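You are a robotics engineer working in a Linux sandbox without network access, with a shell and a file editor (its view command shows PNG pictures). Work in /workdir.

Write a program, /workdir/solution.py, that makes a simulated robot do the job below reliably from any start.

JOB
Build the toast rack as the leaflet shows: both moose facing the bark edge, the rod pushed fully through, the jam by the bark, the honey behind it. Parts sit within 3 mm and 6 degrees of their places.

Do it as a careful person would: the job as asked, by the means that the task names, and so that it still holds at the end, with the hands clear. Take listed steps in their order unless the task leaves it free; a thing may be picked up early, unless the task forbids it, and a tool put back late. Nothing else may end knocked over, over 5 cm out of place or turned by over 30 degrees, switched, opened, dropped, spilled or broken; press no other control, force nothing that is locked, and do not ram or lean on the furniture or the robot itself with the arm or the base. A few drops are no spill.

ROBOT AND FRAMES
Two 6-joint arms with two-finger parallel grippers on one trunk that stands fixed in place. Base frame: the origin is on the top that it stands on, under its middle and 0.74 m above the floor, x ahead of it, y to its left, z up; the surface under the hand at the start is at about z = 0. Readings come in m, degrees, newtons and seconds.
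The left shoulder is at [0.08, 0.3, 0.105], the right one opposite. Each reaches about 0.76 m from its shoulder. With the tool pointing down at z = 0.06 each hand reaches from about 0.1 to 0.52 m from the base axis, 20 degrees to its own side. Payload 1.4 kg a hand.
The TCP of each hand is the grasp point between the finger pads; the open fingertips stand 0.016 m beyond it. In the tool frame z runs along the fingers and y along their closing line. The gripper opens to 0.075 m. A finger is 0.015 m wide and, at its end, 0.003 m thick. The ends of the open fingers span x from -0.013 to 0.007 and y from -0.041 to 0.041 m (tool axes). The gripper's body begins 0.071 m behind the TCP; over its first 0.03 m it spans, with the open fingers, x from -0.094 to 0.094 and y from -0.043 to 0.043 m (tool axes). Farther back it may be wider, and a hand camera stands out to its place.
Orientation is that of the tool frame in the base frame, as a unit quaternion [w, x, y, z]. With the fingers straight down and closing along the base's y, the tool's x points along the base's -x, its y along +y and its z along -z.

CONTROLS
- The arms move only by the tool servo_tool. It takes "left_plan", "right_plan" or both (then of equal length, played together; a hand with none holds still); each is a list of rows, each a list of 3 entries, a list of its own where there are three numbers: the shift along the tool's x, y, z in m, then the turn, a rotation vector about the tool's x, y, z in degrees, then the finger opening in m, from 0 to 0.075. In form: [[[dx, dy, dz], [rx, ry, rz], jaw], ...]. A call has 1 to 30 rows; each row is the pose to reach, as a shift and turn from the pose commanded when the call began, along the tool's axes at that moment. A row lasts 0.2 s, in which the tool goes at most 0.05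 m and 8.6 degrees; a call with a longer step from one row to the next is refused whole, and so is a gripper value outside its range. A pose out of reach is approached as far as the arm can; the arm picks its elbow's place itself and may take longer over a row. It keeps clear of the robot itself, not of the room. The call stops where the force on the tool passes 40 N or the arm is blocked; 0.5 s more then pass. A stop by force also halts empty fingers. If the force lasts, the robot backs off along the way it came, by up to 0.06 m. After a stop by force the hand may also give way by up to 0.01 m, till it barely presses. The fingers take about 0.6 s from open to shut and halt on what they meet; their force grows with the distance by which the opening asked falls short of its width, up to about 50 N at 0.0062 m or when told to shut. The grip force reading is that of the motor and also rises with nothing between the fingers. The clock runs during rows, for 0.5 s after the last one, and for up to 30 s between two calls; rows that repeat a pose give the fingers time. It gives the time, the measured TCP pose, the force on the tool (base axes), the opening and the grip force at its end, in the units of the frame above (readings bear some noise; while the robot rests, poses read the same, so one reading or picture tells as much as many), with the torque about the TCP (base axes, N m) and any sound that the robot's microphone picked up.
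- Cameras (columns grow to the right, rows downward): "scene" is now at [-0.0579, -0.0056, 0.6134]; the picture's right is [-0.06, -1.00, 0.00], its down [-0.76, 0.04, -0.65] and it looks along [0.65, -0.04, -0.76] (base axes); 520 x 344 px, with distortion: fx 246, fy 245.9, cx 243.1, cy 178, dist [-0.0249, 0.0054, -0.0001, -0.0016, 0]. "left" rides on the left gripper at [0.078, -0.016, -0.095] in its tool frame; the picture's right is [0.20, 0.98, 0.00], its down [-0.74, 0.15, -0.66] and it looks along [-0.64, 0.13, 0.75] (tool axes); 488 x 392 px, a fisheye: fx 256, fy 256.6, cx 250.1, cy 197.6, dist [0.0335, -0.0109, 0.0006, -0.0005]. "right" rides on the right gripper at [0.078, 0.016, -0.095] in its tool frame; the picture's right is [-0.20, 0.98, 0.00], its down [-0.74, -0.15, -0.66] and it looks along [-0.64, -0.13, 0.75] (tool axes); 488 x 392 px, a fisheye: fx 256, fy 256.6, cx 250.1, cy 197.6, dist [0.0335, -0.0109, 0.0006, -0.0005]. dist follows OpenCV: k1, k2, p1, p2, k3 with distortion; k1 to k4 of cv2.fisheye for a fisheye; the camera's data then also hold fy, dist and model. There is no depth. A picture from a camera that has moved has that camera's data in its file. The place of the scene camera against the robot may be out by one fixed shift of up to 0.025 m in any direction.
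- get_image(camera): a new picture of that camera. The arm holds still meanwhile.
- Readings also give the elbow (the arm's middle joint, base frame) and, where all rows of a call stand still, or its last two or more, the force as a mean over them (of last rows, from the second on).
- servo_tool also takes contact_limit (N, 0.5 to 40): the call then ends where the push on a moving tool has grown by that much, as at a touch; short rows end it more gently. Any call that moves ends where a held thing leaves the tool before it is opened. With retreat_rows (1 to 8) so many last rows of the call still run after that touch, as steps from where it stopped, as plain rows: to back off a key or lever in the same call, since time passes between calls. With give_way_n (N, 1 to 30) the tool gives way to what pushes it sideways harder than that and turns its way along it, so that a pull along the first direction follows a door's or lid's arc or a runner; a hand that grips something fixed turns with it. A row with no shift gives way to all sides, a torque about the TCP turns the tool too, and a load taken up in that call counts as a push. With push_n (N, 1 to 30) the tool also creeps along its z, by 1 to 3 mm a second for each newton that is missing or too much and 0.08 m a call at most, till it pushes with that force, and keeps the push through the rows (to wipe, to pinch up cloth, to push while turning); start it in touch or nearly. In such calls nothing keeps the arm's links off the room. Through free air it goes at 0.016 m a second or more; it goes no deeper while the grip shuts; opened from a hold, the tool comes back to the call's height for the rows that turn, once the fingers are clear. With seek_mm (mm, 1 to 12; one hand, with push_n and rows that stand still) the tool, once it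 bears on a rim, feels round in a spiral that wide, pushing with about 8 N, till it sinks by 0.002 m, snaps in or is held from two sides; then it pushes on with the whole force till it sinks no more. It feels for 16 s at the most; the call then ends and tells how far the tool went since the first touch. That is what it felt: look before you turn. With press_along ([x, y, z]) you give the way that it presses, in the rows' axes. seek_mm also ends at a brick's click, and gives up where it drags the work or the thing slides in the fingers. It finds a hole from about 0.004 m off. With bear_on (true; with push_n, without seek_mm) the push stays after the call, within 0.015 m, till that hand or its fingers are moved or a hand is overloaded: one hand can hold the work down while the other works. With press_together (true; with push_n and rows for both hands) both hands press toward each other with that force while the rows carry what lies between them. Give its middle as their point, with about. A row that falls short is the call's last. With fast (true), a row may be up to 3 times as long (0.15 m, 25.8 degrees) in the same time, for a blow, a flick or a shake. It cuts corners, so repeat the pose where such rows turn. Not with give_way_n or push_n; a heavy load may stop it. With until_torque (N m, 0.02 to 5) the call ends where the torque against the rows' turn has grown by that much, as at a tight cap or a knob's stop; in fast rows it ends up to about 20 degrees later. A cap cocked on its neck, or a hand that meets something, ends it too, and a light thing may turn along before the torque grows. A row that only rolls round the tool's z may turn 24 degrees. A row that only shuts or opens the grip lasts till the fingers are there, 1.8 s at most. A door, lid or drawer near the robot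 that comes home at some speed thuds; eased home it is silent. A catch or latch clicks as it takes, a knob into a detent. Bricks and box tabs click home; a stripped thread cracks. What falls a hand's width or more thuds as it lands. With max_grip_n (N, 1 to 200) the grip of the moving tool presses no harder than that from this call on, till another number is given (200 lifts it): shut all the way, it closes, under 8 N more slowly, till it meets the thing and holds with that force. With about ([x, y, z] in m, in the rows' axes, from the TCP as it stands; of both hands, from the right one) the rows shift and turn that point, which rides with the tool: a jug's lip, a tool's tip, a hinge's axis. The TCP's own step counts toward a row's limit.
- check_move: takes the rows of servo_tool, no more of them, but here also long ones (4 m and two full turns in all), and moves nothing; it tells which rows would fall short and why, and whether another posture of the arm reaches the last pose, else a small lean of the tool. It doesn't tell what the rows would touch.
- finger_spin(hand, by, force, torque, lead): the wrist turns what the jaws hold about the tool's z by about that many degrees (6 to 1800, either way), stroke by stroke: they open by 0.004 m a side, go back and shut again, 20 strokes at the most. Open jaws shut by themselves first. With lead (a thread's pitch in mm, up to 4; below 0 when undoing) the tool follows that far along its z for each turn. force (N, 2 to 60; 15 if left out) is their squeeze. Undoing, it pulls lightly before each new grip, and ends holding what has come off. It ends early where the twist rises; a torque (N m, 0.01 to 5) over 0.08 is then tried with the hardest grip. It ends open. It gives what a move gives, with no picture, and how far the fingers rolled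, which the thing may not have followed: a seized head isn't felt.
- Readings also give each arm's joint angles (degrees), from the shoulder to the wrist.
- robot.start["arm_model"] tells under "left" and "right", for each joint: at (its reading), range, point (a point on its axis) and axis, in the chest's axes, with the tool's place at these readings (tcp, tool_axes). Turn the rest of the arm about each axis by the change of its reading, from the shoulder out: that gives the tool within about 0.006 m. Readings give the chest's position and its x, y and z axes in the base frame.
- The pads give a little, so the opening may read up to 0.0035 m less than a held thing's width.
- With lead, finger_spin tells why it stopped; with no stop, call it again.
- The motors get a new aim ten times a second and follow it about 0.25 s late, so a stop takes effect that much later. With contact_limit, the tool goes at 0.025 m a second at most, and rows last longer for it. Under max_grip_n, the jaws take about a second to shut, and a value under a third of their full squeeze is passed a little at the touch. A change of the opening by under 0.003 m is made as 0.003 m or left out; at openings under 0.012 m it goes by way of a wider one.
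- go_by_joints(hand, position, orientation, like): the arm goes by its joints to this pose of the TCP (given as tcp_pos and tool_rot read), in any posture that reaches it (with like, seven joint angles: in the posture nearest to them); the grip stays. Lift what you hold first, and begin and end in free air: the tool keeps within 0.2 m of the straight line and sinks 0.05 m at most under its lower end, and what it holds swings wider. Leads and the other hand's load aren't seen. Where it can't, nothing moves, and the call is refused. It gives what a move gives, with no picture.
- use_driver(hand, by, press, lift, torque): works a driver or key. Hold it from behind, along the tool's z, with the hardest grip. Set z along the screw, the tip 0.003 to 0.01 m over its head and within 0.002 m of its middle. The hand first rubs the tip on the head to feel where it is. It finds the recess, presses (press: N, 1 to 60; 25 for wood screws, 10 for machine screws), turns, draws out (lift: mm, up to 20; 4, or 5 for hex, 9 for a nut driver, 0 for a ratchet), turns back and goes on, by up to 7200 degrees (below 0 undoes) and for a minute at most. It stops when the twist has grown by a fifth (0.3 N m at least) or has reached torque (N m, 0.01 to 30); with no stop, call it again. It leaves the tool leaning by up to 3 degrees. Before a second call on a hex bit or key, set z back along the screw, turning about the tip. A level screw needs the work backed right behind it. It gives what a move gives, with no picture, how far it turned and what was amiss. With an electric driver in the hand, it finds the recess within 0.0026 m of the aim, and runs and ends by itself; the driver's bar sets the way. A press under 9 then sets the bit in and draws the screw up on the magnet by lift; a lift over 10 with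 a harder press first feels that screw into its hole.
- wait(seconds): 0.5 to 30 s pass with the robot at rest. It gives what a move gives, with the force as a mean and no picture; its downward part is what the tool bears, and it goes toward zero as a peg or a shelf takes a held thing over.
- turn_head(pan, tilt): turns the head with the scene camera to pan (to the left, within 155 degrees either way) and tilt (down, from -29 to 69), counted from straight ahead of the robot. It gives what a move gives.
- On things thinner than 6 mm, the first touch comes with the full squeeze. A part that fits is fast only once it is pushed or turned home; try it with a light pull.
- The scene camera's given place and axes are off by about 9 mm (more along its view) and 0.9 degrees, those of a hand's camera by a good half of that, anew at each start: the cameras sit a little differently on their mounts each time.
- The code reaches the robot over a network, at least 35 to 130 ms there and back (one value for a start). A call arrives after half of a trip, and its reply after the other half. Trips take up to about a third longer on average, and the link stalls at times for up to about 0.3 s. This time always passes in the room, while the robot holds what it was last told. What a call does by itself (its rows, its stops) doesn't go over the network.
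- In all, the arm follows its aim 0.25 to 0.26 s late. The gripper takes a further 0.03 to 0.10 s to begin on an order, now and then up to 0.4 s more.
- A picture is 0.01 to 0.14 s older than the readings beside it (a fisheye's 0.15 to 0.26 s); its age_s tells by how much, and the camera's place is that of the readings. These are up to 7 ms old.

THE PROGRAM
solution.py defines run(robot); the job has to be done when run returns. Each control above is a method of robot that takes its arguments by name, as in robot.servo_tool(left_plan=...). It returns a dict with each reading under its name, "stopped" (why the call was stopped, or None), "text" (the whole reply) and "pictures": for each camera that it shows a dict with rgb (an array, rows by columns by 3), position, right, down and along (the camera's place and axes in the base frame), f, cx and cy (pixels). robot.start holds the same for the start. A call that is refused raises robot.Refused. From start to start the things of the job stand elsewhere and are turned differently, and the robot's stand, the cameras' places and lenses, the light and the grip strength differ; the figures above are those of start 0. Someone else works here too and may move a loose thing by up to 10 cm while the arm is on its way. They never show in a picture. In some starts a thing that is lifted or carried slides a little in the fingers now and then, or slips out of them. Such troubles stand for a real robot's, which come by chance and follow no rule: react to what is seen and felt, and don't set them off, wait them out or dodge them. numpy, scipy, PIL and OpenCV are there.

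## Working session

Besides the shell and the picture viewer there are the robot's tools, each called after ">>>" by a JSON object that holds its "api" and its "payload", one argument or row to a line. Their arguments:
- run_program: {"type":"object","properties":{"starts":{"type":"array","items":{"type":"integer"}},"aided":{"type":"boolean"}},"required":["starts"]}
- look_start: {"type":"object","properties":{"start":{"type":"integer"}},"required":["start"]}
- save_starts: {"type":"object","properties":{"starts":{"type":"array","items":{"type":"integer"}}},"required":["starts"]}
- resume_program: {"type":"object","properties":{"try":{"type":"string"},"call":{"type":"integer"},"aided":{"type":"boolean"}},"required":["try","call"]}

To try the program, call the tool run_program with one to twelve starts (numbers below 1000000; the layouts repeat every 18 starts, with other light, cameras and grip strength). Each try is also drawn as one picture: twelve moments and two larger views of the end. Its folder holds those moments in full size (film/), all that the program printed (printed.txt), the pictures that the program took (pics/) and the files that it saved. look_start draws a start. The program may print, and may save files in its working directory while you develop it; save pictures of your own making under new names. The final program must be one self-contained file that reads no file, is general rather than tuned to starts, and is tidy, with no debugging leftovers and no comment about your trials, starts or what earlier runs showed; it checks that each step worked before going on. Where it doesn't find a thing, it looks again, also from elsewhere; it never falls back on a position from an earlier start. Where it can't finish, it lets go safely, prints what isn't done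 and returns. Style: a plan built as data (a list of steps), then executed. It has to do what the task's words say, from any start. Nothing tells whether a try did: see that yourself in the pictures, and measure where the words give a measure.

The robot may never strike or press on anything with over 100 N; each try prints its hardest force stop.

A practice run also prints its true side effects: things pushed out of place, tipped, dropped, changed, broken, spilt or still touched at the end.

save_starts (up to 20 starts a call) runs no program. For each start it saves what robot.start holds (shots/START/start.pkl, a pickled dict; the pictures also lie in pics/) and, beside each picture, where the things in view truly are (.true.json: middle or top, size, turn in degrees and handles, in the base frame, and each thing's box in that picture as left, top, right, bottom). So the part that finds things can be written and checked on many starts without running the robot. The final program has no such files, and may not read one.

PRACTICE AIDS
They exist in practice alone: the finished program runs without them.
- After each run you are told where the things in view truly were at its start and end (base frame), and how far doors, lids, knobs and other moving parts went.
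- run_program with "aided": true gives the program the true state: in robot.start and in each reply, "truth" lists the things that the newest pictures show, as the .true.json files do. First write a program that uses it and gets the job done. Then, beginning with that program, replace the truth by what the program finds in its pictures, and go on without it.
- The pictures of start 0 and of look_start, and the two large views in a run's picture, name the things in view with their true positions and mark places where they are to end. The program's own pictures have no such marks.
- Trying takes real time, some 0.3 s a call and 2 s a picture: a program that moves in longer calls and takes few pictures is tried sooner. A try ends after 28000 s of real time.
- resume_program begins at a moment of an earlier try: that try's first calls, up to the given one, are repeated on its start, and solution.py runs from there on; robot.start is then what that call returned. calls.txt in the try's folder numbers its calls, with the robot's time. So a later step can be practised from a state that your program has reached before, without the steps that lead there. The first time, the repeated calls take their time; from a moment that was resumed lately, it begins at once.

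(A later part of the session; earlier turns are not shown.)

>>> {"api": "run_program", "payload": {
  "starts": [56,57,58,59,60,61,62,63,64,65,66,67]
}}

```text
start 56: the program ran to its end; ended at 722 s after 467 calls; force stops 0; side effects: none; picture: runs/025_start56/film.png
truly, at the start (base frame, m): slotted maple block middle [0.318, 0.212, 0.017], turned -90.0 degrees; moose end panel middle [0.35, 0.544, 0.065], turned -91.0 degrees; small fir divider middle [0.321, -0.018, 0.058], turned -95.0 degrees; medium fir divider middle [0.405, -0.026, 0.068], turned -95.0 degrees; tall fir divider middle [0.432, 0.426, 0.078], turned -91.0 degrees; medium fir divider middle [0.394, -0.142, 0.068], turned -95.0 degrees; small fir divider middle [0.31, -0.134, 0.058], turned -95.0 degrees; moose end panel middle [0.347, 0.428, 0.065], turned -91.0 degrees; brass tie rod middle [0.216, -0.067, 0.027], turned -95.0 degrees; mini jam jar middle [0.253, 0.457, 0.035], turned -166.0 degrees; mini honey jar middle [0.347, 0.63, 0.025], turned 108.0 degrees; cracker pack middle [0.28, -0.437, 0.011], turned -88.0 degrees; moose parts board middle [0.343, 0.486, 0.013], turned -91.0 degrees; fir parts board middle [0.31, -0.076, 0.014], turned -95.0 degrees; marshmallow pack middle [0.18, -0.453, 0.012], turned -94.0 degrees; brown pizza box left lid wing middle [0.383, -0.562, 0.002], turned to 0.0 degrees (shut 90.0, open 0.0)
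truly, at the end (base frame, m): slotted maple block middle [0.318, 0.212, 0.017], turned -90.0 degrees; moose end panel middle [0.319, 0.099, 0.073], turned 0.0 degrees; small fir divider middle [0.319, 0.125, 0.066], turned 0.0 degrees; medium fir divider middle [0.319, 0.151, 0.076], turned 0.0 degrees; tall fir divider middle [0.319, 0.177, 0.086], turned 180.0 degrees; medium fir divider middle [0.319, 0.203, 0.076], turned 0.0 degrees; small fir divider middle [0.319, 0.228, 0.066], turned 0.0 degrees; moose end panel middle [0.319, 0.254, 0.073], turned 0.0 degrees; brass tie rod middle [0.32, 0.171, 0.044], turned -90.0 degrees; mini jam jar middle [0.29, 0.309, 0.045], turned -177.0 degrees; mini honey jar middle [0.348, 0.309, 0.045], turned 177.0 degrees; cracker pack middle [0.28, -0.437, 0.011], turned -88.0 degrees; marshmallow pack middle [0.18, -0.453, 0.012], turned -94.0 degrees; moose parts board middle [0.343, 0.486, 0.013], turned -91.0 degrees; brown pizza box left back ear middle [0.276, -0.552, 0.002], turned to 0.0 degrees (shut 90.0, open 0.0); brown pizza box left lid wing middle [0.383, -0.562, 0.002], turned to 0.0 degrees (shut 90.0, open 0.0)
truly, parts that move: brown pizza box left lid wing turns from 90 (shut) to 0 (open) degrees: 0 at the start, 0 to 0 on the way, 0 at the end; brown pizza box left back ear turns from 90 (shut) to 0 (open) degrees: 0 at the start, 0 to 0 on the way, 0 at the end; brown pizza box left side turns from 90 (shut) to 0 (open) degrees: 0 at the start, 0 to 0 on the way, 0 at the end
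467 The toast rack is built.
cpu 50 calls 468 time 722

start 57: the program ran to its end; ended at 570 s after 355 calls; force stops 0; side effects: none; picture: runs/025_start57/film.png
truly, at the start (base frame, m): slotted maple block middle [0.319, 0.113, 0.017], turned -84.0 degrees; moose end panel middle [0.34, 0.448, 0.065], turned -90.0 degrees; small fir divider middle [0.357, -0.111, 0.058], turned -94.0 degrees; medium fir divider middle [0.442, -0.116, 0.068], turned -94.0 degrees; tall fir divider middle [0.425, 0.332, 0.078], turned -90.0 degrees; medium fir divider middle [0.435, -0.232, 0.068], turned -94.0 degrees; small fir divider middle [0.35, -0.227, 0.058], turned -94.0 degrees; moose end panel middle [0.34, 0.332, 0.065], turned -90.0 degrees; brass tie rod middle [0.255, -0.163, 0.027], turned -94.0 degrees; mini jam jar middle [0.433, 0.216, 0.025], turned 3.0 degrees; mini honey jar middle [0.175, 0.459, 0.025], turned -84.0 degrees; fir parts board middle [0.349, -0.169, 0.014], turned -94.0 degrees; moose parts board middle [0.335, 0.39, 0.013], turned -90.0 degrees; leaflet middle [0.597, 0.085, 0.133], turned -89.0 degrees; cracker pack middle [0.28, -0.537, 0.011], turned -88.0 degrees; marshmallow pack middle [0.18, -0.553, 0.012], turned -94.0 degrees
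truly, at the end (base frame, m): slotted maple block middle [0.319, 0.113, 0.017], turned -84.0 degrees; moose end panel middle [0.315, 0.155, 0.073], turned 6.0 degrees; small fir divider middle [0.318, 0.13, 0.066], turned -174.0 degrees; medium fir divider middle [0.327, 0.052, 0.076], turned -174.0 degrees; tall fir divider middle [0.323, 0.078, 0.086], turned -174.0 degrees; medium fir divider middle [0.321, 0.104, 0.076], turned -174.0 degrees; small fir divider middle [0.329, 0.027, 0.066], turned -174.0 degrees; moose end panel middle [0.332, 0.0, 0.073], turned 6.0 degrees; brass tie rod middle [0.313, -0.159, 0.017], turned -82.0 degrees; mini jam jar middle [0.433, 0.216, 0.025], turned 3.0 degrees; mini honey jar middle [0.175, 0.459, 0.025], turned -84.0 degrees; moose parts board middle [0.335, 0.39, 0.013], turned -90.0 degrees; cracker pack middle [0.28, -0.537, 0.011], turned -88.0 degrees; marshmallow pack middle [0.18, -0.553, 0.012], turned -94.0 degrees; fir parts board middle [0.349, -0.169, 0.014], turned -94.0 degrees; milk chocolate middle [0.095, -0.555, 0.008], turned -87.0 degrees
truly, parts that move: brown pizza box left lid wing turns from 90 (shut) to 0 (open) degrees: 0 at the start, 0 to 0 on the way, 0 at the end; brown pizza box left side turns from 90 (shut) to 0 (open) degrees: 0 at the start, 0 to 0 on the way, 0 at the end; brown pizza box left back ear turns from 90 (shut) to 0 (open) degrees: 0 at the start, 0 to 0 on the way, 0 at the end
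301 Setback at 'thread the rod through the panels': the rod slipped out of the right hand
319 Setback at 'thread the rod through the panels': no grip picks the rod up
321 Setback at 'thread the rod through the panels': no grip picks the rod up
323 Setback at 'thread the rod through the panels': no grip picks the rod up
325 Setback at 'thread the rod through the panels': no grip picks the rod up
327 Setback at 'thread the rod through the panels': no grip picks the rod up
329 Setback at 'thread the rod through the panels': no grip picks the rod up
331 Setback at 'thread the rod through the panels': no grip picks the rod up
333 Setback at 'thread the rod through the panels': no grip picks the rod up
335 Setback at 'thread the rod through the panels': no grip picks the rod up
337 Setback at 'thread the rod through the panels': no grip picks the rod up
339 Setback at 'thread the rod through the panels': no grip picks the rod up
341 Setback at 'thread the rod through the panels': no grip picks the rod up
343 Setback at 'thread the rod through the panels': no grip picks the rod up
345 Setback at 'thread the rod through the panels': no grip picks the rod up
347 Setback at 'thread the rod through the panels': no grip picks the rod up
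349 Setback at 'thread the rod through the panels': no grip picks the rod up
351 Setback at 'thread the rod through the panels': no grip picks the rod up
355 Not done: thread the rod through the panels; push the rod home; set the jam into the well by the bark; set the honey into the well behind it; look the rack over; take the hands away
cpu 55 calls 356 time 570

start 58: the program ran to its end; ended at 623 s after 410 calls; force stops 0; side effects: none; picture: runs/025_start58/film.png
truly, at the start (base frame, m): slotted maple block middle [0.319, 0.118, 0.017], turned -91.0 degrees; moose end panel middle [0.339, 0.452, 0.065], turned -95.0 degrees; small fir divider middle [0.353, -0.112, 0.058], turned -83.0 degrees; medium fir divider middle [0.437, -0.102, 0.068], turned -83.0 degrees; tall fir divider middle [0.413, 0.329, 0.078], turned -95.0 degrees; medium fir divider middle [0.452, -0.217, 0.068], turned -83.0 degrees; small fir divider middle [0.367, -0.227, 0.058], turned -83.0 degrees; moose end panel middle [0.329, 0.337, 0.065], turned -95.0 degrees; brass tie rod middle [0.261, -0.182, 0.027], turned -83.0 degrees; mini jam jar middle [0.226, 0.493, 0.035], turned 1.0 degrees; mini honey jar middle [0.193, 0.157, 0.025], turned 156.0 degrees; moose parts board middle [0.329, 0.395, 0.013], turned -95.0 degrees; fir parts board middle [0.355, -0.17, 0.014], turned -83.0 degrees; cracker pack middle [0.28, -0.537, 0.011], turned -88.0 degrees; marshmallow pack middle [0.18, -0.553, 0.012], turned -94.0 degrees; brown pizza box left lid wing middle [0.383, -0.662, 0.002], turned to 0.0 degrees (shut 90.0, open 0.0)
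truly, at the end (base frame, m): slotted maple block middle [0.319, 0.118, 0.017], turned -91.0 degrees; moose end panel middle [0.317, 0.005, 0.073], turned -1.0 degrees; small fir divider middle [0.32, 0.134, 0.066], turned -1.0 degrees; medium fir divider middle [0.319, 0.109, 0.076], turned -1.0 degrees; tall fir divider middle [0.319, 0.083, 0.086], turned 179.0 degrees; medium fir divider middle [0.319, 0.057, 0.076], turned -2.0 degrees; small fir divider middle [0.318, 0.031, 0.066], turned 179.0 degrees; moose end panel middle [0.32, 0.161, 0.073], turned -1.0 degrees; brass tie rod middle [0.319, 0.076, 0.044], turned -91.0 degrees; mini jam jar middle [0.292, 0.216, 0.045], turned 1.0 degrees; mini honey jar middle [0.352, 0.214, 0.045], turned -43.0 degrees; moose parts board middle [0.329, 0.395, 0.013], turned -95.0 degrees; cracker pack middle [0.28, -0.537, 0.011], turned -88.0 degrees; marshmallow pack middle [0.18, -0.553, 0.012], turned -94.0 degrees; fir parts board middle [0.355, -0.17, 0.014], turned -83.0 degrees; milk chocolate middle [0.095, -0.555, 0.008], turned -87.0 degrees
truly, parts that move: brown pizza box left lid wing turns from 90 (shut) to 0 (open) degrees: 0 at the start, 0 to 0 on the way, 0 at the end
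410 The toast rack is built.
cpu 47 calls 411 time 623

start 59: the program ran to its end; ended at 737 s after 472 calls; force stops 0; side effects: none; picture: runs/025_start59/film.png
truly, at the start (base frame, m): slotted maple block middle [0.34, 0.211, 0.017], turned -82.0 degrees; moose end panel middle [0.357, 0.552, 0.065], turned -92.0 degrees; small fir divider middle [0.311, -0.021, 0.058], turned -91.0 degrees; medium fir divider middle [0.396, -0.023, 0.068], turned -91.0 degrees; tall fir divider middle [0.438, 0.433, 0.078], turned -92.0 degrees; medium fir divider middle [0.394, -0.139, 0.068], turned -91.0 degrees; small fir divider middle [0.309, -0.137, 0.058], turned -91.0 degrees; moose end panel middle [0.353, 0.437, 0.065], turned -92.0 degrees; brass tie rod middle [0.211, -0.076, 0.027], turned -91.0 degrees; mini jam jar middle [0.496, 0.464, 0.025], turned -69.0 degrees; mini honey jar middle [0.203, 0.473, 0.029], turned -45.0 degrees; cracker pack middle [0.28, -0.437, 0.011], turned -88.0 degrees; moose parts board middle [0.35, 0.495, 0.013], turned -92.0 degrees; fir parts board middle [0.305, -0.079, 0.014], turned -91.0 degrees; marshmallow pack middle [0.18, -0.453, 0.012], turned -94.0 degrees; brown pizza box left lid wing middle [0.383, -0.562, 0.002], turned to 0.0 degrees (shut 90.0, open 0.0)
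truly, at the end (base frame, m): slotted maple block middle [0.34, 0.211, 0.017], turned -82.0 degrees; moose end panel middle [0.357, 0.099, 0.073], turned 8.0 degrees; small fir divider middle [0.354, 0.125, 0.066], turned 8.0 degrees; medium fir divider middle [0.35, 0.15, 0.076], turned 8.0 degrees; tall fir divider middle [0.347, 0.176, 0.086], turned -172.0 degrees; medium fir divider middle [0.343, 0.202, 0.076], turned -172.0 degrees; small fir divider middle [0.34, 0.228, 0.066], turned 8.0 degrees; moose end panel middle [0.336, 0.253, 0.073], turned 8.0 degrees; brass tie rod middle [0.347, 0.17, 0.044], turned -82.0 degrees; mini jam jar middle [0.298, 0.303, 0.045], turned -121.0 degrees; mini honey jar middle [0.356, 0.311, 0.045], turned -18.0 degrees; cracker pack middle [0.28, -0.437, 0.011], turned -88.0 degrees; marshmallow pack middle [0.18, -0.453, 0.012], turned -94.0 degrees; moose parts board middle [0.35, 0.495, 0.013], turned -92.0 degrees; brown pizza box left back ear middle [0.276, -0.552, 0.002], turned to 0.0 degrees (shut 90.0, open 0.0); milk chocolate middle [0.095, -0.455, 0.008], turned -87.0 degrees
truly, parts that move: brown pizza box left lid wing turns from 90 (shut) to 0 (open) degrees: 0 at the start, 0 to 0 on the way, 0 at the end; brown pizza box left back ear turns from 90 (shut) to 0 (open) degrees: 0 at the start, 0 to 0 on the way, 0 at the end; brown pizza box left side turns from 90 (shut) to 0 (open) degrees: 0 at the start, 0 to 0 on the way, 0 at the end
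472 The toast rack is built.
cpu 51 calls 473 time 737

start 60: the program ran to its end; ended at 782 s after 525 calls; force stops 0; side effects: none; picture: runs/025_start60/film.png
truly, at the start (base frame, m): slotted maple block middle [0.315, 0.105, 0.017], turned -90.0 degrees; moose end panel middle [0.339, 0.451, 0.065], turned -89.0 degrees; small fir divider middle [0.328, -0.118, 0.058], turned -87.0 degrees; medium fir divider middle [0.413, -0.113, 0.068], turned -87.0 degrees; tall fir divider middle [0.426, 0.337, 0.078], turned -89.0 degrees; medium fir divider middle [0.42, -0.229, 0.068], turned -87.0 degrees; small fir divider middle [0.335, -0.234, 0.058], turned -87.0 degrees; moose end panel middle [0.341, 0.335, 0.065], turned -89.0 degrees; brass tie rod middle [0.233, -0.182, 0.027], turned -86.0 degrees; mini jam jar middle [0.181, 0.319, 0.025], turned 135.0 degrees; mini honey jar middle [0.463, 0.194, 0.025], turned -103.0 degrees; fir parts board middle [0.327, -0.176, 0.014], turned -87.0 degrees; moose parts board middle [0.335, 0.393, 0.013], turned -89.0 degrees; leaflet middle [0.609, 0.071, 0.133], turned -88.0 degrees; cracker pack middle [0.28, -0.537, 0.011], turned -88.0 degrees; marshmallow pack middle [0.18, -0.553, 0.012], turned -94.0 degrees
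truly, at the end (base frame, m): slotted maple block middle [0.315, 0.105, 0.017], turned -90.0 degrees; moose end panel middle [0.316, 0.147, 0.073], turned 1.0 degrees; small fir divider middle [0.316, 0.121, 0.066], turned 1.0 degrees; medium fir divider middle [0.317, 0.044, 0.076], turned -180.0 degrees; tall fir divider middle [0.317, 0.07, 0.086], turned -180.0 degrees; medium fir divider middle [0.316, 0.096, 0.076], turned -180.0 degrees; small fir divider middle [0.317, 0.018, 0.066], turned -180.0 degrees; moose end panel middle [0.317, -0.008, 0.073], turned 0.0 degrees; brass tie rod middle [0.317, 0.064, 0.044], turned -90.0 degrees; mini jam jar middle [0.287, 0.203, 0.045], turned -145.0 degrees; mini honey jar middle [0.344, 0.203, 0.045], turned 18.0 degrees; moose parts board middle [0.335, 0.393, 0.013], turned -89.0 degrees; cracker pack middle [0.28, -0.537, 0.011], turned -88.0 degrees; fir parts board middle [0.327, -0.176, 0.014], turned -86.0 degrees; marshmallow pack middle [0.18, -0.553, 0.012], turned -94.0 degrees; milk chocolate middle [0.095, -0.555, 0.008], turned -87.0 degrees
truly, parts that move: brown pizza box left lid wing turns from 90 (shut) to 0 (open) degrees: 0 at the start, 0 to 0 on the way, 0 at the end; brown pizza box left back ear turns from 90 (shut) to 0 (open) degrees: 0 at the start, 0 to 0 on the way, 0 at the end; brown pizza box left side turns from 90 (shut) to 0 (open) degrees: 0 at the start, 0 to 0 on the way, 0 at the end
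525 The toast rack is built.
cpu 56 calls 526 time 782

start 61: the program ran to its end; ended at 726 s after 450 calls; force stops 0; side effects: none; picture: runs/025_start61/film.png
truly, at the start (base frame, m): slotted maple block middle [0.299, 0.125, 0.017], turned -91.0 degrees; moose end panel middle [0.321, 0.456, 0.065], turned -95.0 degrees; small fir divider middle [0.346, -0.101, 0.058], turned -87.0 degrees; medium fir divider middle [0.431, -0.097, 0.068], turned -87.0 degrees; tall fir divider middle [0.396, 0.334, 0.078], turned -95.0 degrees; medium fir divider middle [0.437, -0.213, 0.068], turned -87.0 degrees; small fir divider middle [0.352, -0.217, 0.058], turned -87.0 degrees; moose end panel middle [0.312, 0.34, 0.065], turned -95.0 degrees; brass tie rod middle [0.25, -0.164, 0.027], turned -87.0 degrees; mini jam jar middle [0.275, 0.515, 0.035], turned -132.0 degrees; mini honey jar middle [0.256, 0.4, 0.035], turned 131.0 degrees; moose parts board middle [0.311, 0.399, 0.013], turned -95.0 degrees; fir parts board middle [0.344, -0.159, 0.014], turned -87.0 degrees; cracker pack middle [0.28, -0.537, 0.011], turned -88.0 degrees; marshmallow pack middle [0.18, -0.553, 0.012], turned -94.0 degrees; brown pizza box left lid wing middle [0.383, -0.662, 0.002], turned to 0.0 degrees (shut 90.0, open 0.0)
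truly, at the end (base frame, m): slotted maple block middle [0.299, 0.125, 0.017], turned -91.0 degrees; moose end panel middle [0.299, 0.012, 0.073], turned -1.0 degrees; small fir divider middle [0.3, 0.141, 0.066], turned 0.0 degrees; medium fir divider middle [0.3, 0.064, 0.076], turned 179.0 degrees; tall fir divider middle [0.3, 0.089, 0.086], turned 179.0 degrees; medium fir divider middle [0.3, 0.116, 0.076], turned 179.0 degrees; small fir divider middle [0.299, 0.038, 0.066], turned 179.0 degrees; moose end panel middle [0.301, 0.167, 0.073], turned 0.0 degrees; brass tie rod middle [0.3, 0.084, 0.044], turned -91.0 degrees; mini jam jar middle [0.272, 0.222, 0.045], turned 117.0 degrees; mini honey jar middle [0.329, 0.222, 0.045], turned 31.0 degrees; moose parts board middle [0.311, 0.399, 0.013], turned -95.0 degrees; cracker pack middle [0.28, -0.537, 0.011], turned -88.0 degrees; marshmallow pack middle [0.18, -0.553, 0.012], turned -94.0 degrees; fir parts board middle [0.344, -0.159, 0.014], turned -87.0 degrees; milk chocolate middle [0.095, -0.555, 0.008], turned -87.0 degrees
truly, parts that move: brown pizza box left lid wing turns from 90 (shut) to 0 (open) degrees: 0 at the start, 0 to 0 on the way, 0 at the end; brown pizza box left back ear turns from 90 (shut) to 0 (open) degrees: 0 at the start, 0 to 0 on the way, 0 at the end
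450 The toast rack is built.
cpu 49 calls 451 time 726

start 62: the program ran to its end; ended at 638 s after 403 calls; force stops 0; side effects: none; picture: runs/025_start62/film.png
truly, at the start (base frame, m): slotted maple block middle [0.347, 0.022, 0.017], turned -93.0 degrees; moose end panel middle [0.34, 0.348, 0.065], turned -90.0 degrees; small fir divider middle [0.323, -0.201, 0.058], turned -86.0 degrees; medium fir divider middle [0.408, -0.195, 0.068], turned -86.0 degrees; tall fir divider middle [0.425, 0.232, 0.078], turned -90.0 degrees; medium fir divider middle [0.415, -0.311, 0.068], turned -86.0 degrees; small fir divider middle [0.331, -0.316, 0.058], turned -86.0 degrees; moose end panel middle [0.34, 0.232, 0.065], turned -90.0 degrees; brass tie rod middle [0.228, -0.265, 0.027], turned -86.0 degrees; mini jam jar middle [0.184, 0.28, 0.025], turned 73.0 degrees; mini honey jar middle [0.17, 0.143, 0.025], turned 77.0 degrees; moose parts board middle [0.335, 0.29, 0.013], turned -90.0 degrees; fir parts board middle [0.322, -0.259, 0.014], turned -86.0 degrees; leaflet middle [0.598, 0.026, 0.133], turned -87.0 degrees; cracker pack middle [0.28, -0.637, 0.011], turned -88.0 degrees
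truly, at the end (base frame, m): slotted maple block middle [0.347, 0.022, 0.017], turned -93.0 degrees; moose end panel middle [0.35, 0.065, 0.073], turned -3.0 degrees; small fir divider middle [0.343, -0.065, 0.066], turned 177.0 degrees; medium fir divider middle [0.345, -0.039, 0.076], turned 177.0 degrees; tall fir divider middle [0.346, -0.013, 0.086], turned 177.0 degrees; medium fir divider middle [0.347, 0.013, 0.076], turned -3.0 degrees; small fir divider middle [0.349, 0.038, 0.066], turned -4.0 degrees; moose end panel middle [0.341, -0.091, 0.073], turned -3.0 degrees; brass tie rod middle [0.345, -0.019, 0.044], turned -94.0 degrees; mini jam jar middle [0.324, 0.12, 0.045], turned 168.0 degrees; mini honey jar middle [0.384, 0.117, 0.045], turned 102.0 degrees; fir parts board middle [0.322, -0.259, 0.014], turned -86.0 degrees; moose parts board middle [0.335, 0.29, 0.013], turned -90.0 degrees; cracker pack middle [0.28, -0.637, 0.011], turned -88.0 degrees; marshmallow pack middle [0.18, -0.653, 0.012], turned -94.0 degrees; milk chocolate middle [0.095, -0.655, 0.008], turned -87.0 degrees
truly, parts that move: brown pizza box left back ear turns from 90 (shut) to 0 (open) degrees: 0 at the start, 0 to 0 on the way, 0 at the end; brown pizza box left lid wing turns from 90 (shut) to 0 (open) degrees: 0 at the start, 0 to 0 on the way, 0 at the end
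403 The toast rack is built.
cpu 47 calls 404 time 638

start 63: the program ran to its end; ended at 700 s after 472 calls; force stops 0; side effects: none; picture: runs/025_start63/film.png
truly, at the start (base frame, m): slotted maple block middle [0.339, 0.203, 0.017], turned -97.0 degrees; moose end panel middle [0.327, 0.557, 0.065], turned -93.0 degrees; small fir divider middle [0.355, -0.02, 0.058], turned -92.0 degrees; medium fir divider middle [0.44, -0.023, 0.068], turned -92.0 degrees; tall fir divider middle [0.405, 0.436, 0.078], turned -93.0 degrees; medium fir divider middle [0.436, -0.139, 0.068], turned -92.0 degrees; small fir divider middle [0.351, -0.135, 0.058], turned -92.0 degrees; moose end panel middle [0.32, 0.441, 0.065], turned -93.0 degrees; brass tie rod middle [0.254, -0.073, 0.027], turned -92.0 degrees; mini jam jar middle [0.195, 0.64, 0.029], turned -146.0 degrees; mini honey jar middle [0.202, 0.415, 0.035], turned 132.0 degrees; moose parts board middle [0.319, 0.499, 0.013], turned -93.0 degrees; cracker pack middle [0.28, -0.437, 0.011], turned -88.0 degrees; fir parts board middle [0.348, -0.077, 0.014], turned -92.0 degrees; marshmallow pack middle [0.18, -0.453, 0.012], turned -94.0 degrees; brown pizza box left lid wing middle [0.383, -0.562, 0.002], turned to 0.0 degrees (shut 90.0, open 0.0)
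truly, at the end (base frame, m): slotted maple block middle [0.339, 0.203, 0.017], turned -97.0 degrees; moose end panel middle [0.326, 0.091, 0.073], turned -7.0 degrees; small fir divider middle [0.343, 0.219, 0.066], turned -7.0 degrees; medium fir divider middle [0.34, 0.194, 0.076], turned -7.0 degrees; tall fir divider middle [0.336, 0.168, 0.086], turned 173.0 degrees; medium fir divider middle [0.333, 0.142, 0.076], turned -7.0 degrees; small fir divider middle [0.33, 0.116, 0.066], turned -7.0 degrees; moose end panel middle [0.346, 0.245, 0.073], turned -7.0 degrees; brass tie rod middle [0.336, 0.162, 0.044], turned -97.0 degrees; mini jam jar middle [0.325, 0.303, 0.045], turned -174.0 degrees; mini honey jar middle [0.382, 0.295, 0.045], turned 114.0 degrees; cracker pack middle [0.28, -0.437, 0.011], turned -88.0 degrees; moose parts board middle [0.319, 0.499, 0.013], turned -93.0 degrees; marshmallow pack middle [0.18, -0.453, 0.012], turned -94.0 degrees; brown pizza box left back ear middle [0.276, -0.552, 0.002], turned to 0.0 degrees (shut 90.0, open 0.0); milk chocolate middle [0.095, -0.455, 0.008], turned -87.0 degrees
truly, parts that move: brown pizza box left lid wing turns from 90 (shut) to 0 (open) degrees: 0 at the start, 0 to 0 on the way, 0 at the end; brown pizza box lid turns from 90 (shut) to 0 (open) degrees: 0 at the start, 0 to 0 on the way, 0 at the end; brown pizza box lid flap turns from 90 (shut) to 0 (open) degrees: 0 at the start, 0 to 0 on the way, 0 at the end; brown pizza box left back ear turns from 90 (shut) to 0 (open) degrees: 0 at the start, 0 to 0 on the way, 0 at the end; brown pizza box left side turns from 90 (shut) to 0 (open) degrees: 0 at the start, 0 to 0 on the way, 0 at the end; brown pizza box left front ear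 turns from 90 (shut) to 0 (open) degrees: -0 at the start, -0 to -0 on the way, -0 at the end; brown pizza box back wall turns from 90 (shut) to 0 (open) degrees: -0 at the start, -0 to -0 on the way, -0 at the end
472 The toast rack is built.
cpu 48 calls 473 time 700

start 64: the program ran to its end; ended at 774 s after 506 calls; force stops 0; side effects: none; picture: runs/025_start64/film.png
truly, at the start (base frame, m): slotted maple block middle [0.343, 0.008, 0.017], turned -72.0 degrees; moose end panel middle [0.357, 0.348, 0.065], turned -91.0 degrees; small fir divider middle [0.353, -0.216, 0.058], turned -88.0 degrees; medium fir divider middle [0.438, -0.213, 0.068], turned -88.0 degrees; tall fir divider middle [0.439, 0.23, 0.078], turned -91.0 degrees; medium fir divider middle [0.442, -0.329, 0.068], turned -88.0 degrees; small fir divider middle [0.358, -0.332, 0.058], turned -88.0 degrees; moose end panel middle [0.354, 0.232, 0.065], turned -91.0 degrees; brass tie rod middle [0.256, -0.278, 0.027], turned -88.0 degrees; mini honey jar middle [0.273, 0.407, 0.035], turned -129.0 degrees; fir parts board middle [0.35, -0.274, 0.014], turned -88.0 degrees; moose parts board middle [0.351, 0.291, 0.013], turned -91.0 degrees; leaflet middle [0.599, 0.009, 0.133], turned -88.0 degrees; cracker pack middle [0.28, -0.637, 0.011], turned -88.0 degrees; marshmallow pack middle [0.18, -0.653, 0.012], turned -94.0 degrees
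truly, at the end (base frame, m): slotted maple block middle [0.343, 0.008, 0.017], turned -72.0 degrees; moose end panel middle [0.331, 0.049, 0.073], turned 18.0 degrees; small fir divider middle [0.371, -0.075, 0.066], turned -162.0 degrees; medium fir divider middle [0.363, -0.05, 0.076], turned -162.0 degrees; tall fir divider middle [0.355, -0.025, 0.086], turned -162.0 degrees; medium fir divider middle [0.347, -0.001, 0.076], turned 18.0 degrees; small fir divider middle [0.339, 0.024, 0.066], turned 18.0 degrees; moose end panel middle [0.379, -0.1, 0.073], turned 18.0 degrees; brass tie rod middle [0.357, -0.031, 0.044], turned -72.0 degrees; mini jam jar middle [0.286, 0.092, 0.045], turned -114.0 degrees; mini honey jar middle [0.342, 0.11, 0.045], turned -111.0 degrees; moose parts board middle [0.351, 0.291, 0.013], turned -91.0 degrees; fir parts board middle [0.35, -0.274, 0.014], turned -88.0 degrees; cracker pack middle [0.28, -0.637, 0.011], turned -88.0 degrees; marshmallow pack middle [0.18, -0.653, 0.012], turned -94.0 degrees; milk chocolate middle [0.095, -0.655, 0.008], turned -87.0 degrees
389 Setback at 'thread the rod through the panels': the block did not show
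506 The toast rack is built.
cpu 65 calls 507 time 774

start 65: the program ran to its end; ended at 757 s after 512 calls; force stops 0; side effects: none; picture: runs/025_start65/film.png
truly, at the start (base frame, m): slotted maple block middle [0.315, 0.115, 0.017], turned -90.0 degrees; moose end panel middle [0.33, 0.454, 0.065], turned -89.0 degrees; small fir divider middle [0.332, -0.11, 0.058], turned -83.0 degrees; medium fir divider middle [0.416, -0.1, 0.068], turned -83.0 degrees; tall fir divider middle [0.417, 0.34, 0.078], turned -89.0 degrees; medium fir divider middle [0.43, -0.215, 0.068], turned -83.0 degrees; small fir divider middle [0.346, -0.225, 0.058], turned -83.0 degrees; moose end panel middle [0.332, 0.338, 0.065], turned -89.0 degrees; brass tie rod middle [0.24, -0.179, 0.027], turned -83.0 degrees; mini jam jar middle [0.212, 0.242, 0.025], turned 87.0 degrees; mini honey jar middle [0.474, 0.379, 0.029], turned 134.0 degrees; moose parts board middle [0.326, 0.396, 0.013], turned -89.0 degrees; fir parts board middle [0.334, -0.168, 0.014], turned -83.0 degrees; cracker pack middle [0.28, -0.537, 0.011], turned -88.0 degrees; marshmallow pack middle [0.18, -0.553, 0.012], turned -94.0 degrees; brown pizza box left lid wing middle [0.383, -0.662, 0.002], turned to 0.0 degrees (shut 90.0, open 0.0)
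truly, at the end (base frame, m): slotted maple block middle [0.315, 0.115, 0.017], turned -90.0 degrees; moose end panel middle [0.315, 0.002, 0.073], turned 0.0 degrees; small fir divider middle [0.317, 0.131, 0.066], turned -1.0 degrees; medium fir divider middle [0.316, 0.106, 0.076], turned 0.0 degrees; tall fir divider middle [0.316, 0.08, 0.086], turned 180.0 degrees; medium fir divider middle [0.315, 0.054, 0.076], turned 0.0 degrees; small fir divider middle [0.315, 0.028, 0.066], turned 180.0 degrees; moose end panel middle [0.317, 0.157, 0.073], turned 0.0 degrees; brass tie rod middle [0.315, 0.074, 0.044], turned -91.0 degrees; mini jam jar middle [0.288, 0.213, 0.045], turned 138.0 degrees; mini honey jar middle [0.347, 0.212, 0.045], turned 116.0 degrees; moose parts board middle [0.326, 0.396, 0.013], turned -89.0 degrees; cracker pack middle [0.28, -0.537, 0.011], turned -88.0 degrees; marshmallow pack middle [0.18, -0.553, 0.012], turned -94.0 degrees; fir parts board middle [0.334, -0.168, 0.014], turned -83.0 degrees; milk chocolate middle [0.095, -0.555, 0.008], turned -87.0 degrees
truly, parts that move: brown pizza box left lid wing turns from 90 (shut) to 0 (open) degrees: 0 at the start, 0 to 0 on the way, 0 at the end; brown pizza box left back ear turns from 90 (shut) to 0 (open) degrees: 0 at the start, 0 to 0 on the way, 0 at the end
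512 The toast rack is built.
cpu 57 calls 513 time 757

start 66: the program ran to its end; ended at 683 s after 446 calls; force stops 0; side effects: none; picture: runs/025_start66/film.png
truly, at the start (base frame, m): slotted maple block middle [0.336, 0.046, 0.017], turned -94.0 degrees; moose end panel middle [0.34, 0.398, 0.065], turned -90.0 degrees; small fir divider middle [0.34, -0.164, 0.058], turned -90.0 degrees; medium fir divider middle [0.425, -0.164, 0.068], turned -90.0 degrees; tall fir divider middle [0.425, 0.282, 0.078], turned -90.0 degrees; medium fir divider middle [0.425, -0.28, 0.068], turned -90.0 degrees; small fir divider middle [0.34, -0.28, 0.058], turned -90.0 degrees; moose end panel middle [0.34, 0.282, 0.065], turned -90.0 degrees; brass tie rod middle [0.241, -0.222, 0.027], turned -90.0 degrees; mini jam jar middle [0.146, 0.177, 0.025], turned 58.0 degrees; mini honey jar middle [0.46, 0.187, 0.025], turned 160.0 degrees; moose parts board middle [0.335, 0.34, 0.013], turned -90.0 degrees; fir parts board middle [0.335, -0.222, 0.014], turned -90.0 degrees; leaflet middle [0.615, 0.052, 0.133], turned -92.0 degrees; cracker pack middle [0.28, -0.587, 0.011], turned -88.0 degrees; marshmallow pack middle [0.18, -0.603, 0.012], turned -94.0 degrees
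truly, at the end (base frame, m): slotted maple block middle [0.336, 0.046, 0.017], turned -94.0 degrees; moose end panel middle [0.34, 0.088, 0.073], turned -4.0 degrees; small fir divider middle [0.331, -0.041, 0.066], turned 176.0 degrees; medium fir divider middle [0.332, -0.015, 0.076], turned 176.0 degrees; tall fir divider middle [0.334, 0.011, 0.086], turned -4.0 degrees; medium fir divider middle [0.337, 0.037, 0.076], turned 176.0 degrees; small fir divider middle [0.338, 0.063, 0.066], turned 176.0 degrees; moose end panel middle [0.329, -0.067, 0.073], turned -4.0 degrees; brass tie rod middle [0.334, 0.005, 0.044], turned -94.0 degrees; mini jam jar middle [0.314, 0.145, 0.045], turned 133.0 degrees; mini honey jar middle [0.374, 0.14, 0.045], turned -82.0 degrees; moose parts board middle [0.335, 0.34, 0.013], turned -90.0 degrees; fir parts board middle [0.335, -0.222, 0.014], turned -90.0 degrees; cracker pack middle [0.28, -0.587, 0.011], turned -88.0 degrees; marshmallow pack middle [0.18, -0.603, 0.012], turned -94.0 degrees; milk chocolate middle [0.095, -0.605, 0.008], turned -87.0 degrees
truly, parts that move: brown pizza box left lid wing turns from 90 (shut) to 0 (open) degrees: 0 at the start, 0 to 0 on the way, 0 at the end
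446 The toast rack is built.
cpu 52 calls 447 time 683

start 67: the program ran to its end; ended at 1378 s after 768 calls; force stops 0; side effects: none; picture: runs/025_start67/film.png
truly, at the start (base frame, m): slotted maple block middle [0.332, 0.011, 0.017], turned -64.0 degrees; moose end panel middle [0.34, 0.351, 0.065], turned -90.0 degrees; small fir divider middle [0.33, -0.216, 0.058], turned -86.0 degrees; medium fir divider middle [0.415, -0.21, 0.068], turned -86.0 degrees; tall fir divider middle [0.426, 0.235, 0.078], turned -90.0 degrees; medium fir divider middle [0.422, -0.326, 0.068], turned -86.0 degrees; small fir divider middle [0.337, -0.331, 0.058], turned -86.0 degrees; moose end panel middle [0.341, 0.235, 0.065], turned -90.0 degrees; brass tie rod middle [0.235, -0.28, 0.027], turned -86.0 degrees; mini jam jar middle [0.264, 0.204, 0.035], turned -145.0 degrees; mini honey jar middle [0.383, 0.31, 0.035], turned -177.0 degrees; moose parts board middle [0.336, 0.293, 0.013], turned -90.0 degrees; fir parts board middle [0.329, -0.274, 0.014], turned -86.0 degrees; leaflet middle [0.6, 0.004, 0.133], turned -95.0 degrees; cracker pack middle [0.28, -0.637, 0.011], turned -88.0 degrees; marshmallow pack middle [0.18, -0.653, 0.012], turned -94.0 degrees
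truly, at the end (base frame, m): slotted maple block middle [0.331, 0.014, 0.017], turned -64.0 degrees; moose end panel middle [0.314, 0.052, 0.073], turned 26.0 degrees; small fir divider middle [0.37, -0.064, 0.066], turned -154.0 degrees; medium fir divider middle [0.359, -0.041, 0.076], turned -154.0 degrees; tall fir divider middle [0.347, -0.017, 0.086], turned -154.0 degrees; medium fir divider middle [0.336, 0.006, 0.076], turned 26.0 degrees; small fir divider middle [0.325, 0.029, 0.066], turned 26.0 degrees; moose end panel middle [0.382, -0.087, 0.073], turned 26.0 degrees; brass tie rod middle [0.35, -0.023, 0.044], turned -64.0 degrees; mini jam jar middle [0.263, 0.089, 0.045], turned 24.0 degrees; mini honey jar middle [0.315, 0.115, 0.045], turned 118.0 degrees; fir parts board middle [0.329, -0.274, 0.014], turned -86.0 degrees; moose parts board middle [0.336, 0.293, 0.013], turned -90.0 degrees; cracker pack middle [0.28, -0.637, 0.011], turned -88.0 degrees; marshmallow pack middle [0.18, -0.653, 0.012], turned -94.0 degrees; milk chocolate middle [0.095, -0.655, 0.008], turned -87.0 degrees
329 Setback at 'thread the rod through the panels': the block did not show
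345 Setback at 'thread the rod through the panels': the block did not show
361 Setback at 'thread the rod through the panels': the block did not show
377 Setback at 'thread the rod through the panels': the block did not show
393 Setback at 'thread the rod through the panels': the block did not show
409 Setback at 'thread the rod through the panels': the block did not show
425 Setback at 'thread the rod through the panels': the block did not show
441 Setback at 'thread the rod through the panels': the block did not show
457 Setback at 'thread the rod through the panels': the block did not show
484 Setback at 'thread the rod through the panels': the rod caught on a panel
500 Setback at 'thread the rod through the panels': the block did not show
516 Setback at 'thread the rod through the panels': the block did not show
637 Setback at 'set the jam into the well by the bark': the jam does not stand right
688 Setback at 'set the jam into the well by the bark': the jam does not stand right
768 The toast rack is built.
cpu 128 calls 769 time 1378
```

```bash
cd /workdir; python show.py 025_start57 notes 280 320 | cut -c1-200; python show.py 025_start57 range 296 319; ls runs/025_start57 | grep trouble | head -3; cat t10.py
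```

```text
282 # hover 0 0 [ 0.6  0.1  0.3  0.1 -0.3  0.1]
285 # hover 0 0 [ 1.3 -0.9  1.9 -0.  -0.3  0.1]
286 # down 14.7 [2.2, -1.4, 4.4]
286 # height -0.7
290 # placed second moose ['second moose'] [ 0.  -0.1 -0.1 -0.1  0.  -0.3]
290 # take rod 0.91 right [ -0.   -5.8 -12.6] [0.  1.  0.3] 18.0 block
295 # before ['rod']
298 # at ['rod'] [-0.   0.8 -0.4 -0.  -0.2 -0. ]
299 # shut 17.5
301 # STOP 5 (right hand): the held thing left the tool; the commanded  []
301 # Setback at 'thread the rod through the panels': the rod slipped out of the right hand
319 # loose rod [ 313.  -140.1   25. ] True [ 324.9 -155.2   15.6] [-0.8 -0.1  0.6] [-0.1  1.  -0. ] None
319 # take rod 0.0 left [ -6.   0. -11.] [1. 0. 0.] 18.0 block
319 # Setback at 'thread the rod through the panels': no grip picks the rod up
cp_trouble_301.pkl
cp_trouble_319.pkl
cp_trouble_321.pkl
"""offline: plan from simulated falls"""
from t8 import *
import collections
F=pickle.load(open('falls0.pkl','rb'))+pickle.load(open('falls1.pkl','rb'))
_c={}
def setup(f):
    n=f['n']
    if n not in _c:
        j=make(n)
        for h in HANDS: j.stand_by(h)
        _c.clear(); _c[n]=j,j.belief.copy(),dict(j.robot.r),dict(j.robot.P)
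    j,b0,r,P=_c[n]; j.belief.adopt(b0.copy()); j.robot.r=dict(r); j.robot.P=dict(P); j.held={h:None for h in HANDS}; j.asked={h:OPEN for h in HANDS}; j.parked={h:True for h in HANDS}; j.missing=set(); j.stroke=[]
    for h in HANDS: j.robot.r[h+'_finger_gap']=0.075
    j.W.update({h:0 for h in HANDS}); j.read(j.robot.r); b=j.belief
    for k,(p,l) in f['things'].items(): b.things[k].parent,b.things[k].local=p,l
    b.things[f['name']].parent,b.things[f['name']].local=None,f['pose']
    return j
def attitude(f):
    P=f['pose']; s=PARTS[f['name']]; ax=P[2,1] if isinstance(s,Prism) else P[2,2]; z=apply(P,s.corners)[:,2]
    return round(float(np.degrees(np.arccos(min(1,abs(ax)))))),round(z.min()),round(z.max())
if __name__=='__main__':
    res={}; ids=eval(sys.argv[2]) if len(sys.argv)>2 else range(len(F))
    for i in ids:
        f=F[i]; j=setup(f); NOTES.clear(); step=PLAN[f['step']]; t=time.process_time(); r='ok'
        try: step.action(j,*step.arguments)
        except Trouble as e: r=str(e)
        first=[a for a in NOTES if a[0]=='take'][:1]
        if r=='ok' and first and first[0][1]!=f['name']: r='twin'
        res[i]=r
        print(i,f['n'],f['name'],attitude(f),f'cpu {time.process_time()-t:.0f}',' '.join((f"{a[3][0]}:w{a[6]:.0f}" if a[0]=='take' else f"pass" if a[0]=='pass' else a[0]) for a in NOTES if a[0] in('take','pass','drag')),r,flush=True)
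    pickle.dump(res,open(sys.argv[1],'wb')); print(collections.Counter(res.values()))
```

```bash
cd /workdir; python show.py 025_start67 list 330 346 | cut -c1-120 | grep -v ' 0 0.00'; python show.py 025_start67 notes 458 768 | cut -c1-150
```

```text
335 p335 l block ok 136 0.99 m1 [-0.2 -0.7  0.8 -0.2  0.1  0.1]
339 p339 r rod ok 84 0.93 m1 [ 0.2 -0.1 -0.   0.6  0.2 -0. ]
342 p342 r rod ok 76 0.87 m0 [-0.   0.1 -0.1  0.3  0.1 -0. ]
345 p345 l block NO 10 0.37 m1 [-0.6 -0.1 -1.2 -0.   0.1  0. ]
345 p345 l rod ok 113 0.90 m3 [-1.5  1.1 -0.9 -1.4 -0.1  0.1]
345 p345 l second moose NO 67 0.67 m2 [-0.5  0.7 -0.6 -0.1  0.1  0.1]
345 p345 l tall fir ok 56 0.80 m2 [ 0.7 -0.3 -1.3  0.1 -0.1  0.1]
345 p345 l first small fir ok 75 0.76 m3 [-0.6 -0.2  0.6  0.1 -0.   0.1]
345 p345 l first medium fir NO 68 0.75 m1 [-0.2 -0.1  0.3 -0.   0.   0. ]
345 p345 l second medium fir ok 31 0.97 m0 [-0. -0. -0.  0.  0. -0.]
345 # helper ['rod']
345 # Setback at 'thread the rod through the panels': the block did not show
476 # helper ['block', 'rod', 'block', 'rod']
479 # rod [ 0.2 -0.2 -1.1 -0.3 -0.1 -0.2]
483 # rod 20 6.29 [3.5, -5.8, 0.3]
484 # Setback at 'thread the rod through the panels': the rod caught on a panel
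500 # helper ['rod']
500 # Setback at 'thread the rod through the panels': the block did not show
516 # helper ['rod']
516 # Setback at 'thread the rod through the panels': the block did not show
532 # helper ['block', 'rod']
535 # rod [-1.2  0.3 -0.1 -0.3 -0.1 -0.1]
539 # rod 20 19.97 [1.6, -0.3, -0.4]
542 # rod 50 51.58 [-0.2, -0.8, 0.6]
545 # rod 82 81.59 [-0.6, -1.2, -1.5]
548 # rod 115 113.14 [1.6, -0.8, -0.1]
552 # left ['rod'] [  0.8  -0.  -59.   -0.   -0.3   0. ]
560 # push 6.0 [ 0.9 -1.   4. ]
565 # pushed ['rod'] [-0.7  0.5  0.3 -0.3 -0.3 -0. ]
568 # pushed ['rod', 'block'] [-0.6  0.5  0.3 -0.3 -0.3 -0. ]
568 # take jam 0.79 left [ 0.  0. 20.] [ 0.  0. -1.] 42.6 block
573 # before ['jam']
576 # at ['jam'] [ 0.1 -1.6 -0.3  0.3 -0.1  0.1]
579 # at ['jam'] [ 0.4 -0.5 -0.   0.2 -0.1 -0. ]
580 # shut 41.0
584 # way in ['block', 'jam']
587 # hover 0 0 [-0.1  0.9 -0.5  0.1 -0.1 -0.3]
588 # STOP 7 (left hand): the force on the tool changed by as much as w []
588 # down 1.84 [0.1, 1.4, -0.8]
589 # height 8.84
600 # second opinion True [-0.5 -0.3 -0.5  0.4 -1.6  0.2]
604 # way in ['block', 'jam']
607 # hover 0 0 [ 0.4  1.7 -0.2  0.1 -0.8  0.2]
610 # hover 0 0 [-0.5  0.4 -1.1 -0.   0.4 -0.2]
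611 # STOP 7 (left hand): the force on the tool changed by as much as w []
611 # down 1.81 [0.2, 2.0, 1.3]
612 # STOP 2 (left hand): it sank and bears again, or is held from two  []
612 # height 4.01
616 # placed jam [] [ 0.  0.  0.  0. -0.  0.]
637 # loose jam [257.7  85.   45.2] True [259.4  90.5  49.6] [-0.  -1.   0.3] [0.2 0.3 0.9] None
637 # Setback at 'set the jam into the well by the bark': the jam does not stand right
639 # take jam 0.79 left [ 0.  0. 20.] [-0. -0. -1.] 42.6 block
644 # before ['jam']
647 # at ['jam'] [-1.4 -0.8 -0.9 -0.2 -0.4 -0.1]
648 # shut 41.2
652 # way in ['block', 'jam']
655 # hover 0 0 [-1.2 -0.2  0.6 -0.5  0.3 -0. ]
658 # hover 0 0 [ 0.4  0.9 -0.3  0.2 -0.1  0.1]
659 # STOP 7 (left hand): the force on the tool changed by as much as w []
659 # down 3.13 [0.6, 0.6, 1.2]
660 # STOP 4 (left hand): the force on the tool changed by as much as w []
660 # onward [ 1.9 -0.4 11.   0.9 -0.5 -0.2] [-1.9, 0.4, -2.3]
661 # height 8.9
672 # second opinion True [ 1.   2.  -1.2 -1.6  1.   0.1]
676 # way in ['block', 'jam']
679 # hover 0 0 [ 0.9  0.6 -0.9 -0.5  0.3 -0.1]
680 # STOP 7 (left hand): the force on the tool changed by as much as w []
680 # down 2.75 [-0.7, 1.0, -0.1]
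681 # STOP 2 (left hand): it sank and bears again, or is held from two  []
681 # height 2.94
685 # placed jam [] [ 0.  0.  0. -0.  0.  0.]
688 # Setback at 'set the jam into the well by the bark': the jam does not stand right
690 # take jam 0.79 left [ 0.  0. 20.] [-0.  0. -1.] 42.6 block
695 # before ['jam']
698 # at [] [ 2.6  2.5  1.  -1.2  0.8 -0.1]
708 # before ['jam']
711 # at ['jam'] [-1.6  0.5 -0.9 -0.1  0.2 -0. ]
712 # shut 41.8
716 # way in ['block', 'jam']
719 # hover 0 0 [ 0.4  1.2 -0.4  0.5  0.   0.3]
722 # hover 0 0 [ 0.3  0.2  0.1  0.2  0.1 -0.1]
723 # down 15.94 [-0.8, 2.2, 3.2]
723 # height -1.94
727 # placed jam ['jam'] [-0.5 -0.4 -1.5 -1.3  0.5  0. ]
727 # take honey 0.8 left [ 0.  0. 20.] [ 0.  0. -1.] 42.6 block
731 # before ['honey']
734 # at ['honey'] [-0.  -0.8 -1.7  0.2  0.1 -0.1]
735 # shut 41.5
739 # way in ['block', 'honey']
742 # hover 0 0 [ 0.6 -2.2 -2.3  0.2  0.1 -0.2]
745 # hover 0 0 [ 1.2 -0.6  0.5 -0.2 -0.1 -0.2]
748 # hover 0 0 [-0.1  0.2 -0.  -0.2  0.  -0.2]
749 # down 13.51 [0.0, -0.1, -0.8]
749 # height 0.49
753 # placed honey ['honey'] [-0.3  0.3 -1.9 -2.5  0.8  0.1]
766 # inspect {'first moose': 4, 'second moose': 4, 'tall fir': 4, 'first small fir': 4, 'second small fir': 4, 'first medium fir': 3, 'second medium 
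768 # The toast rack is built.
```

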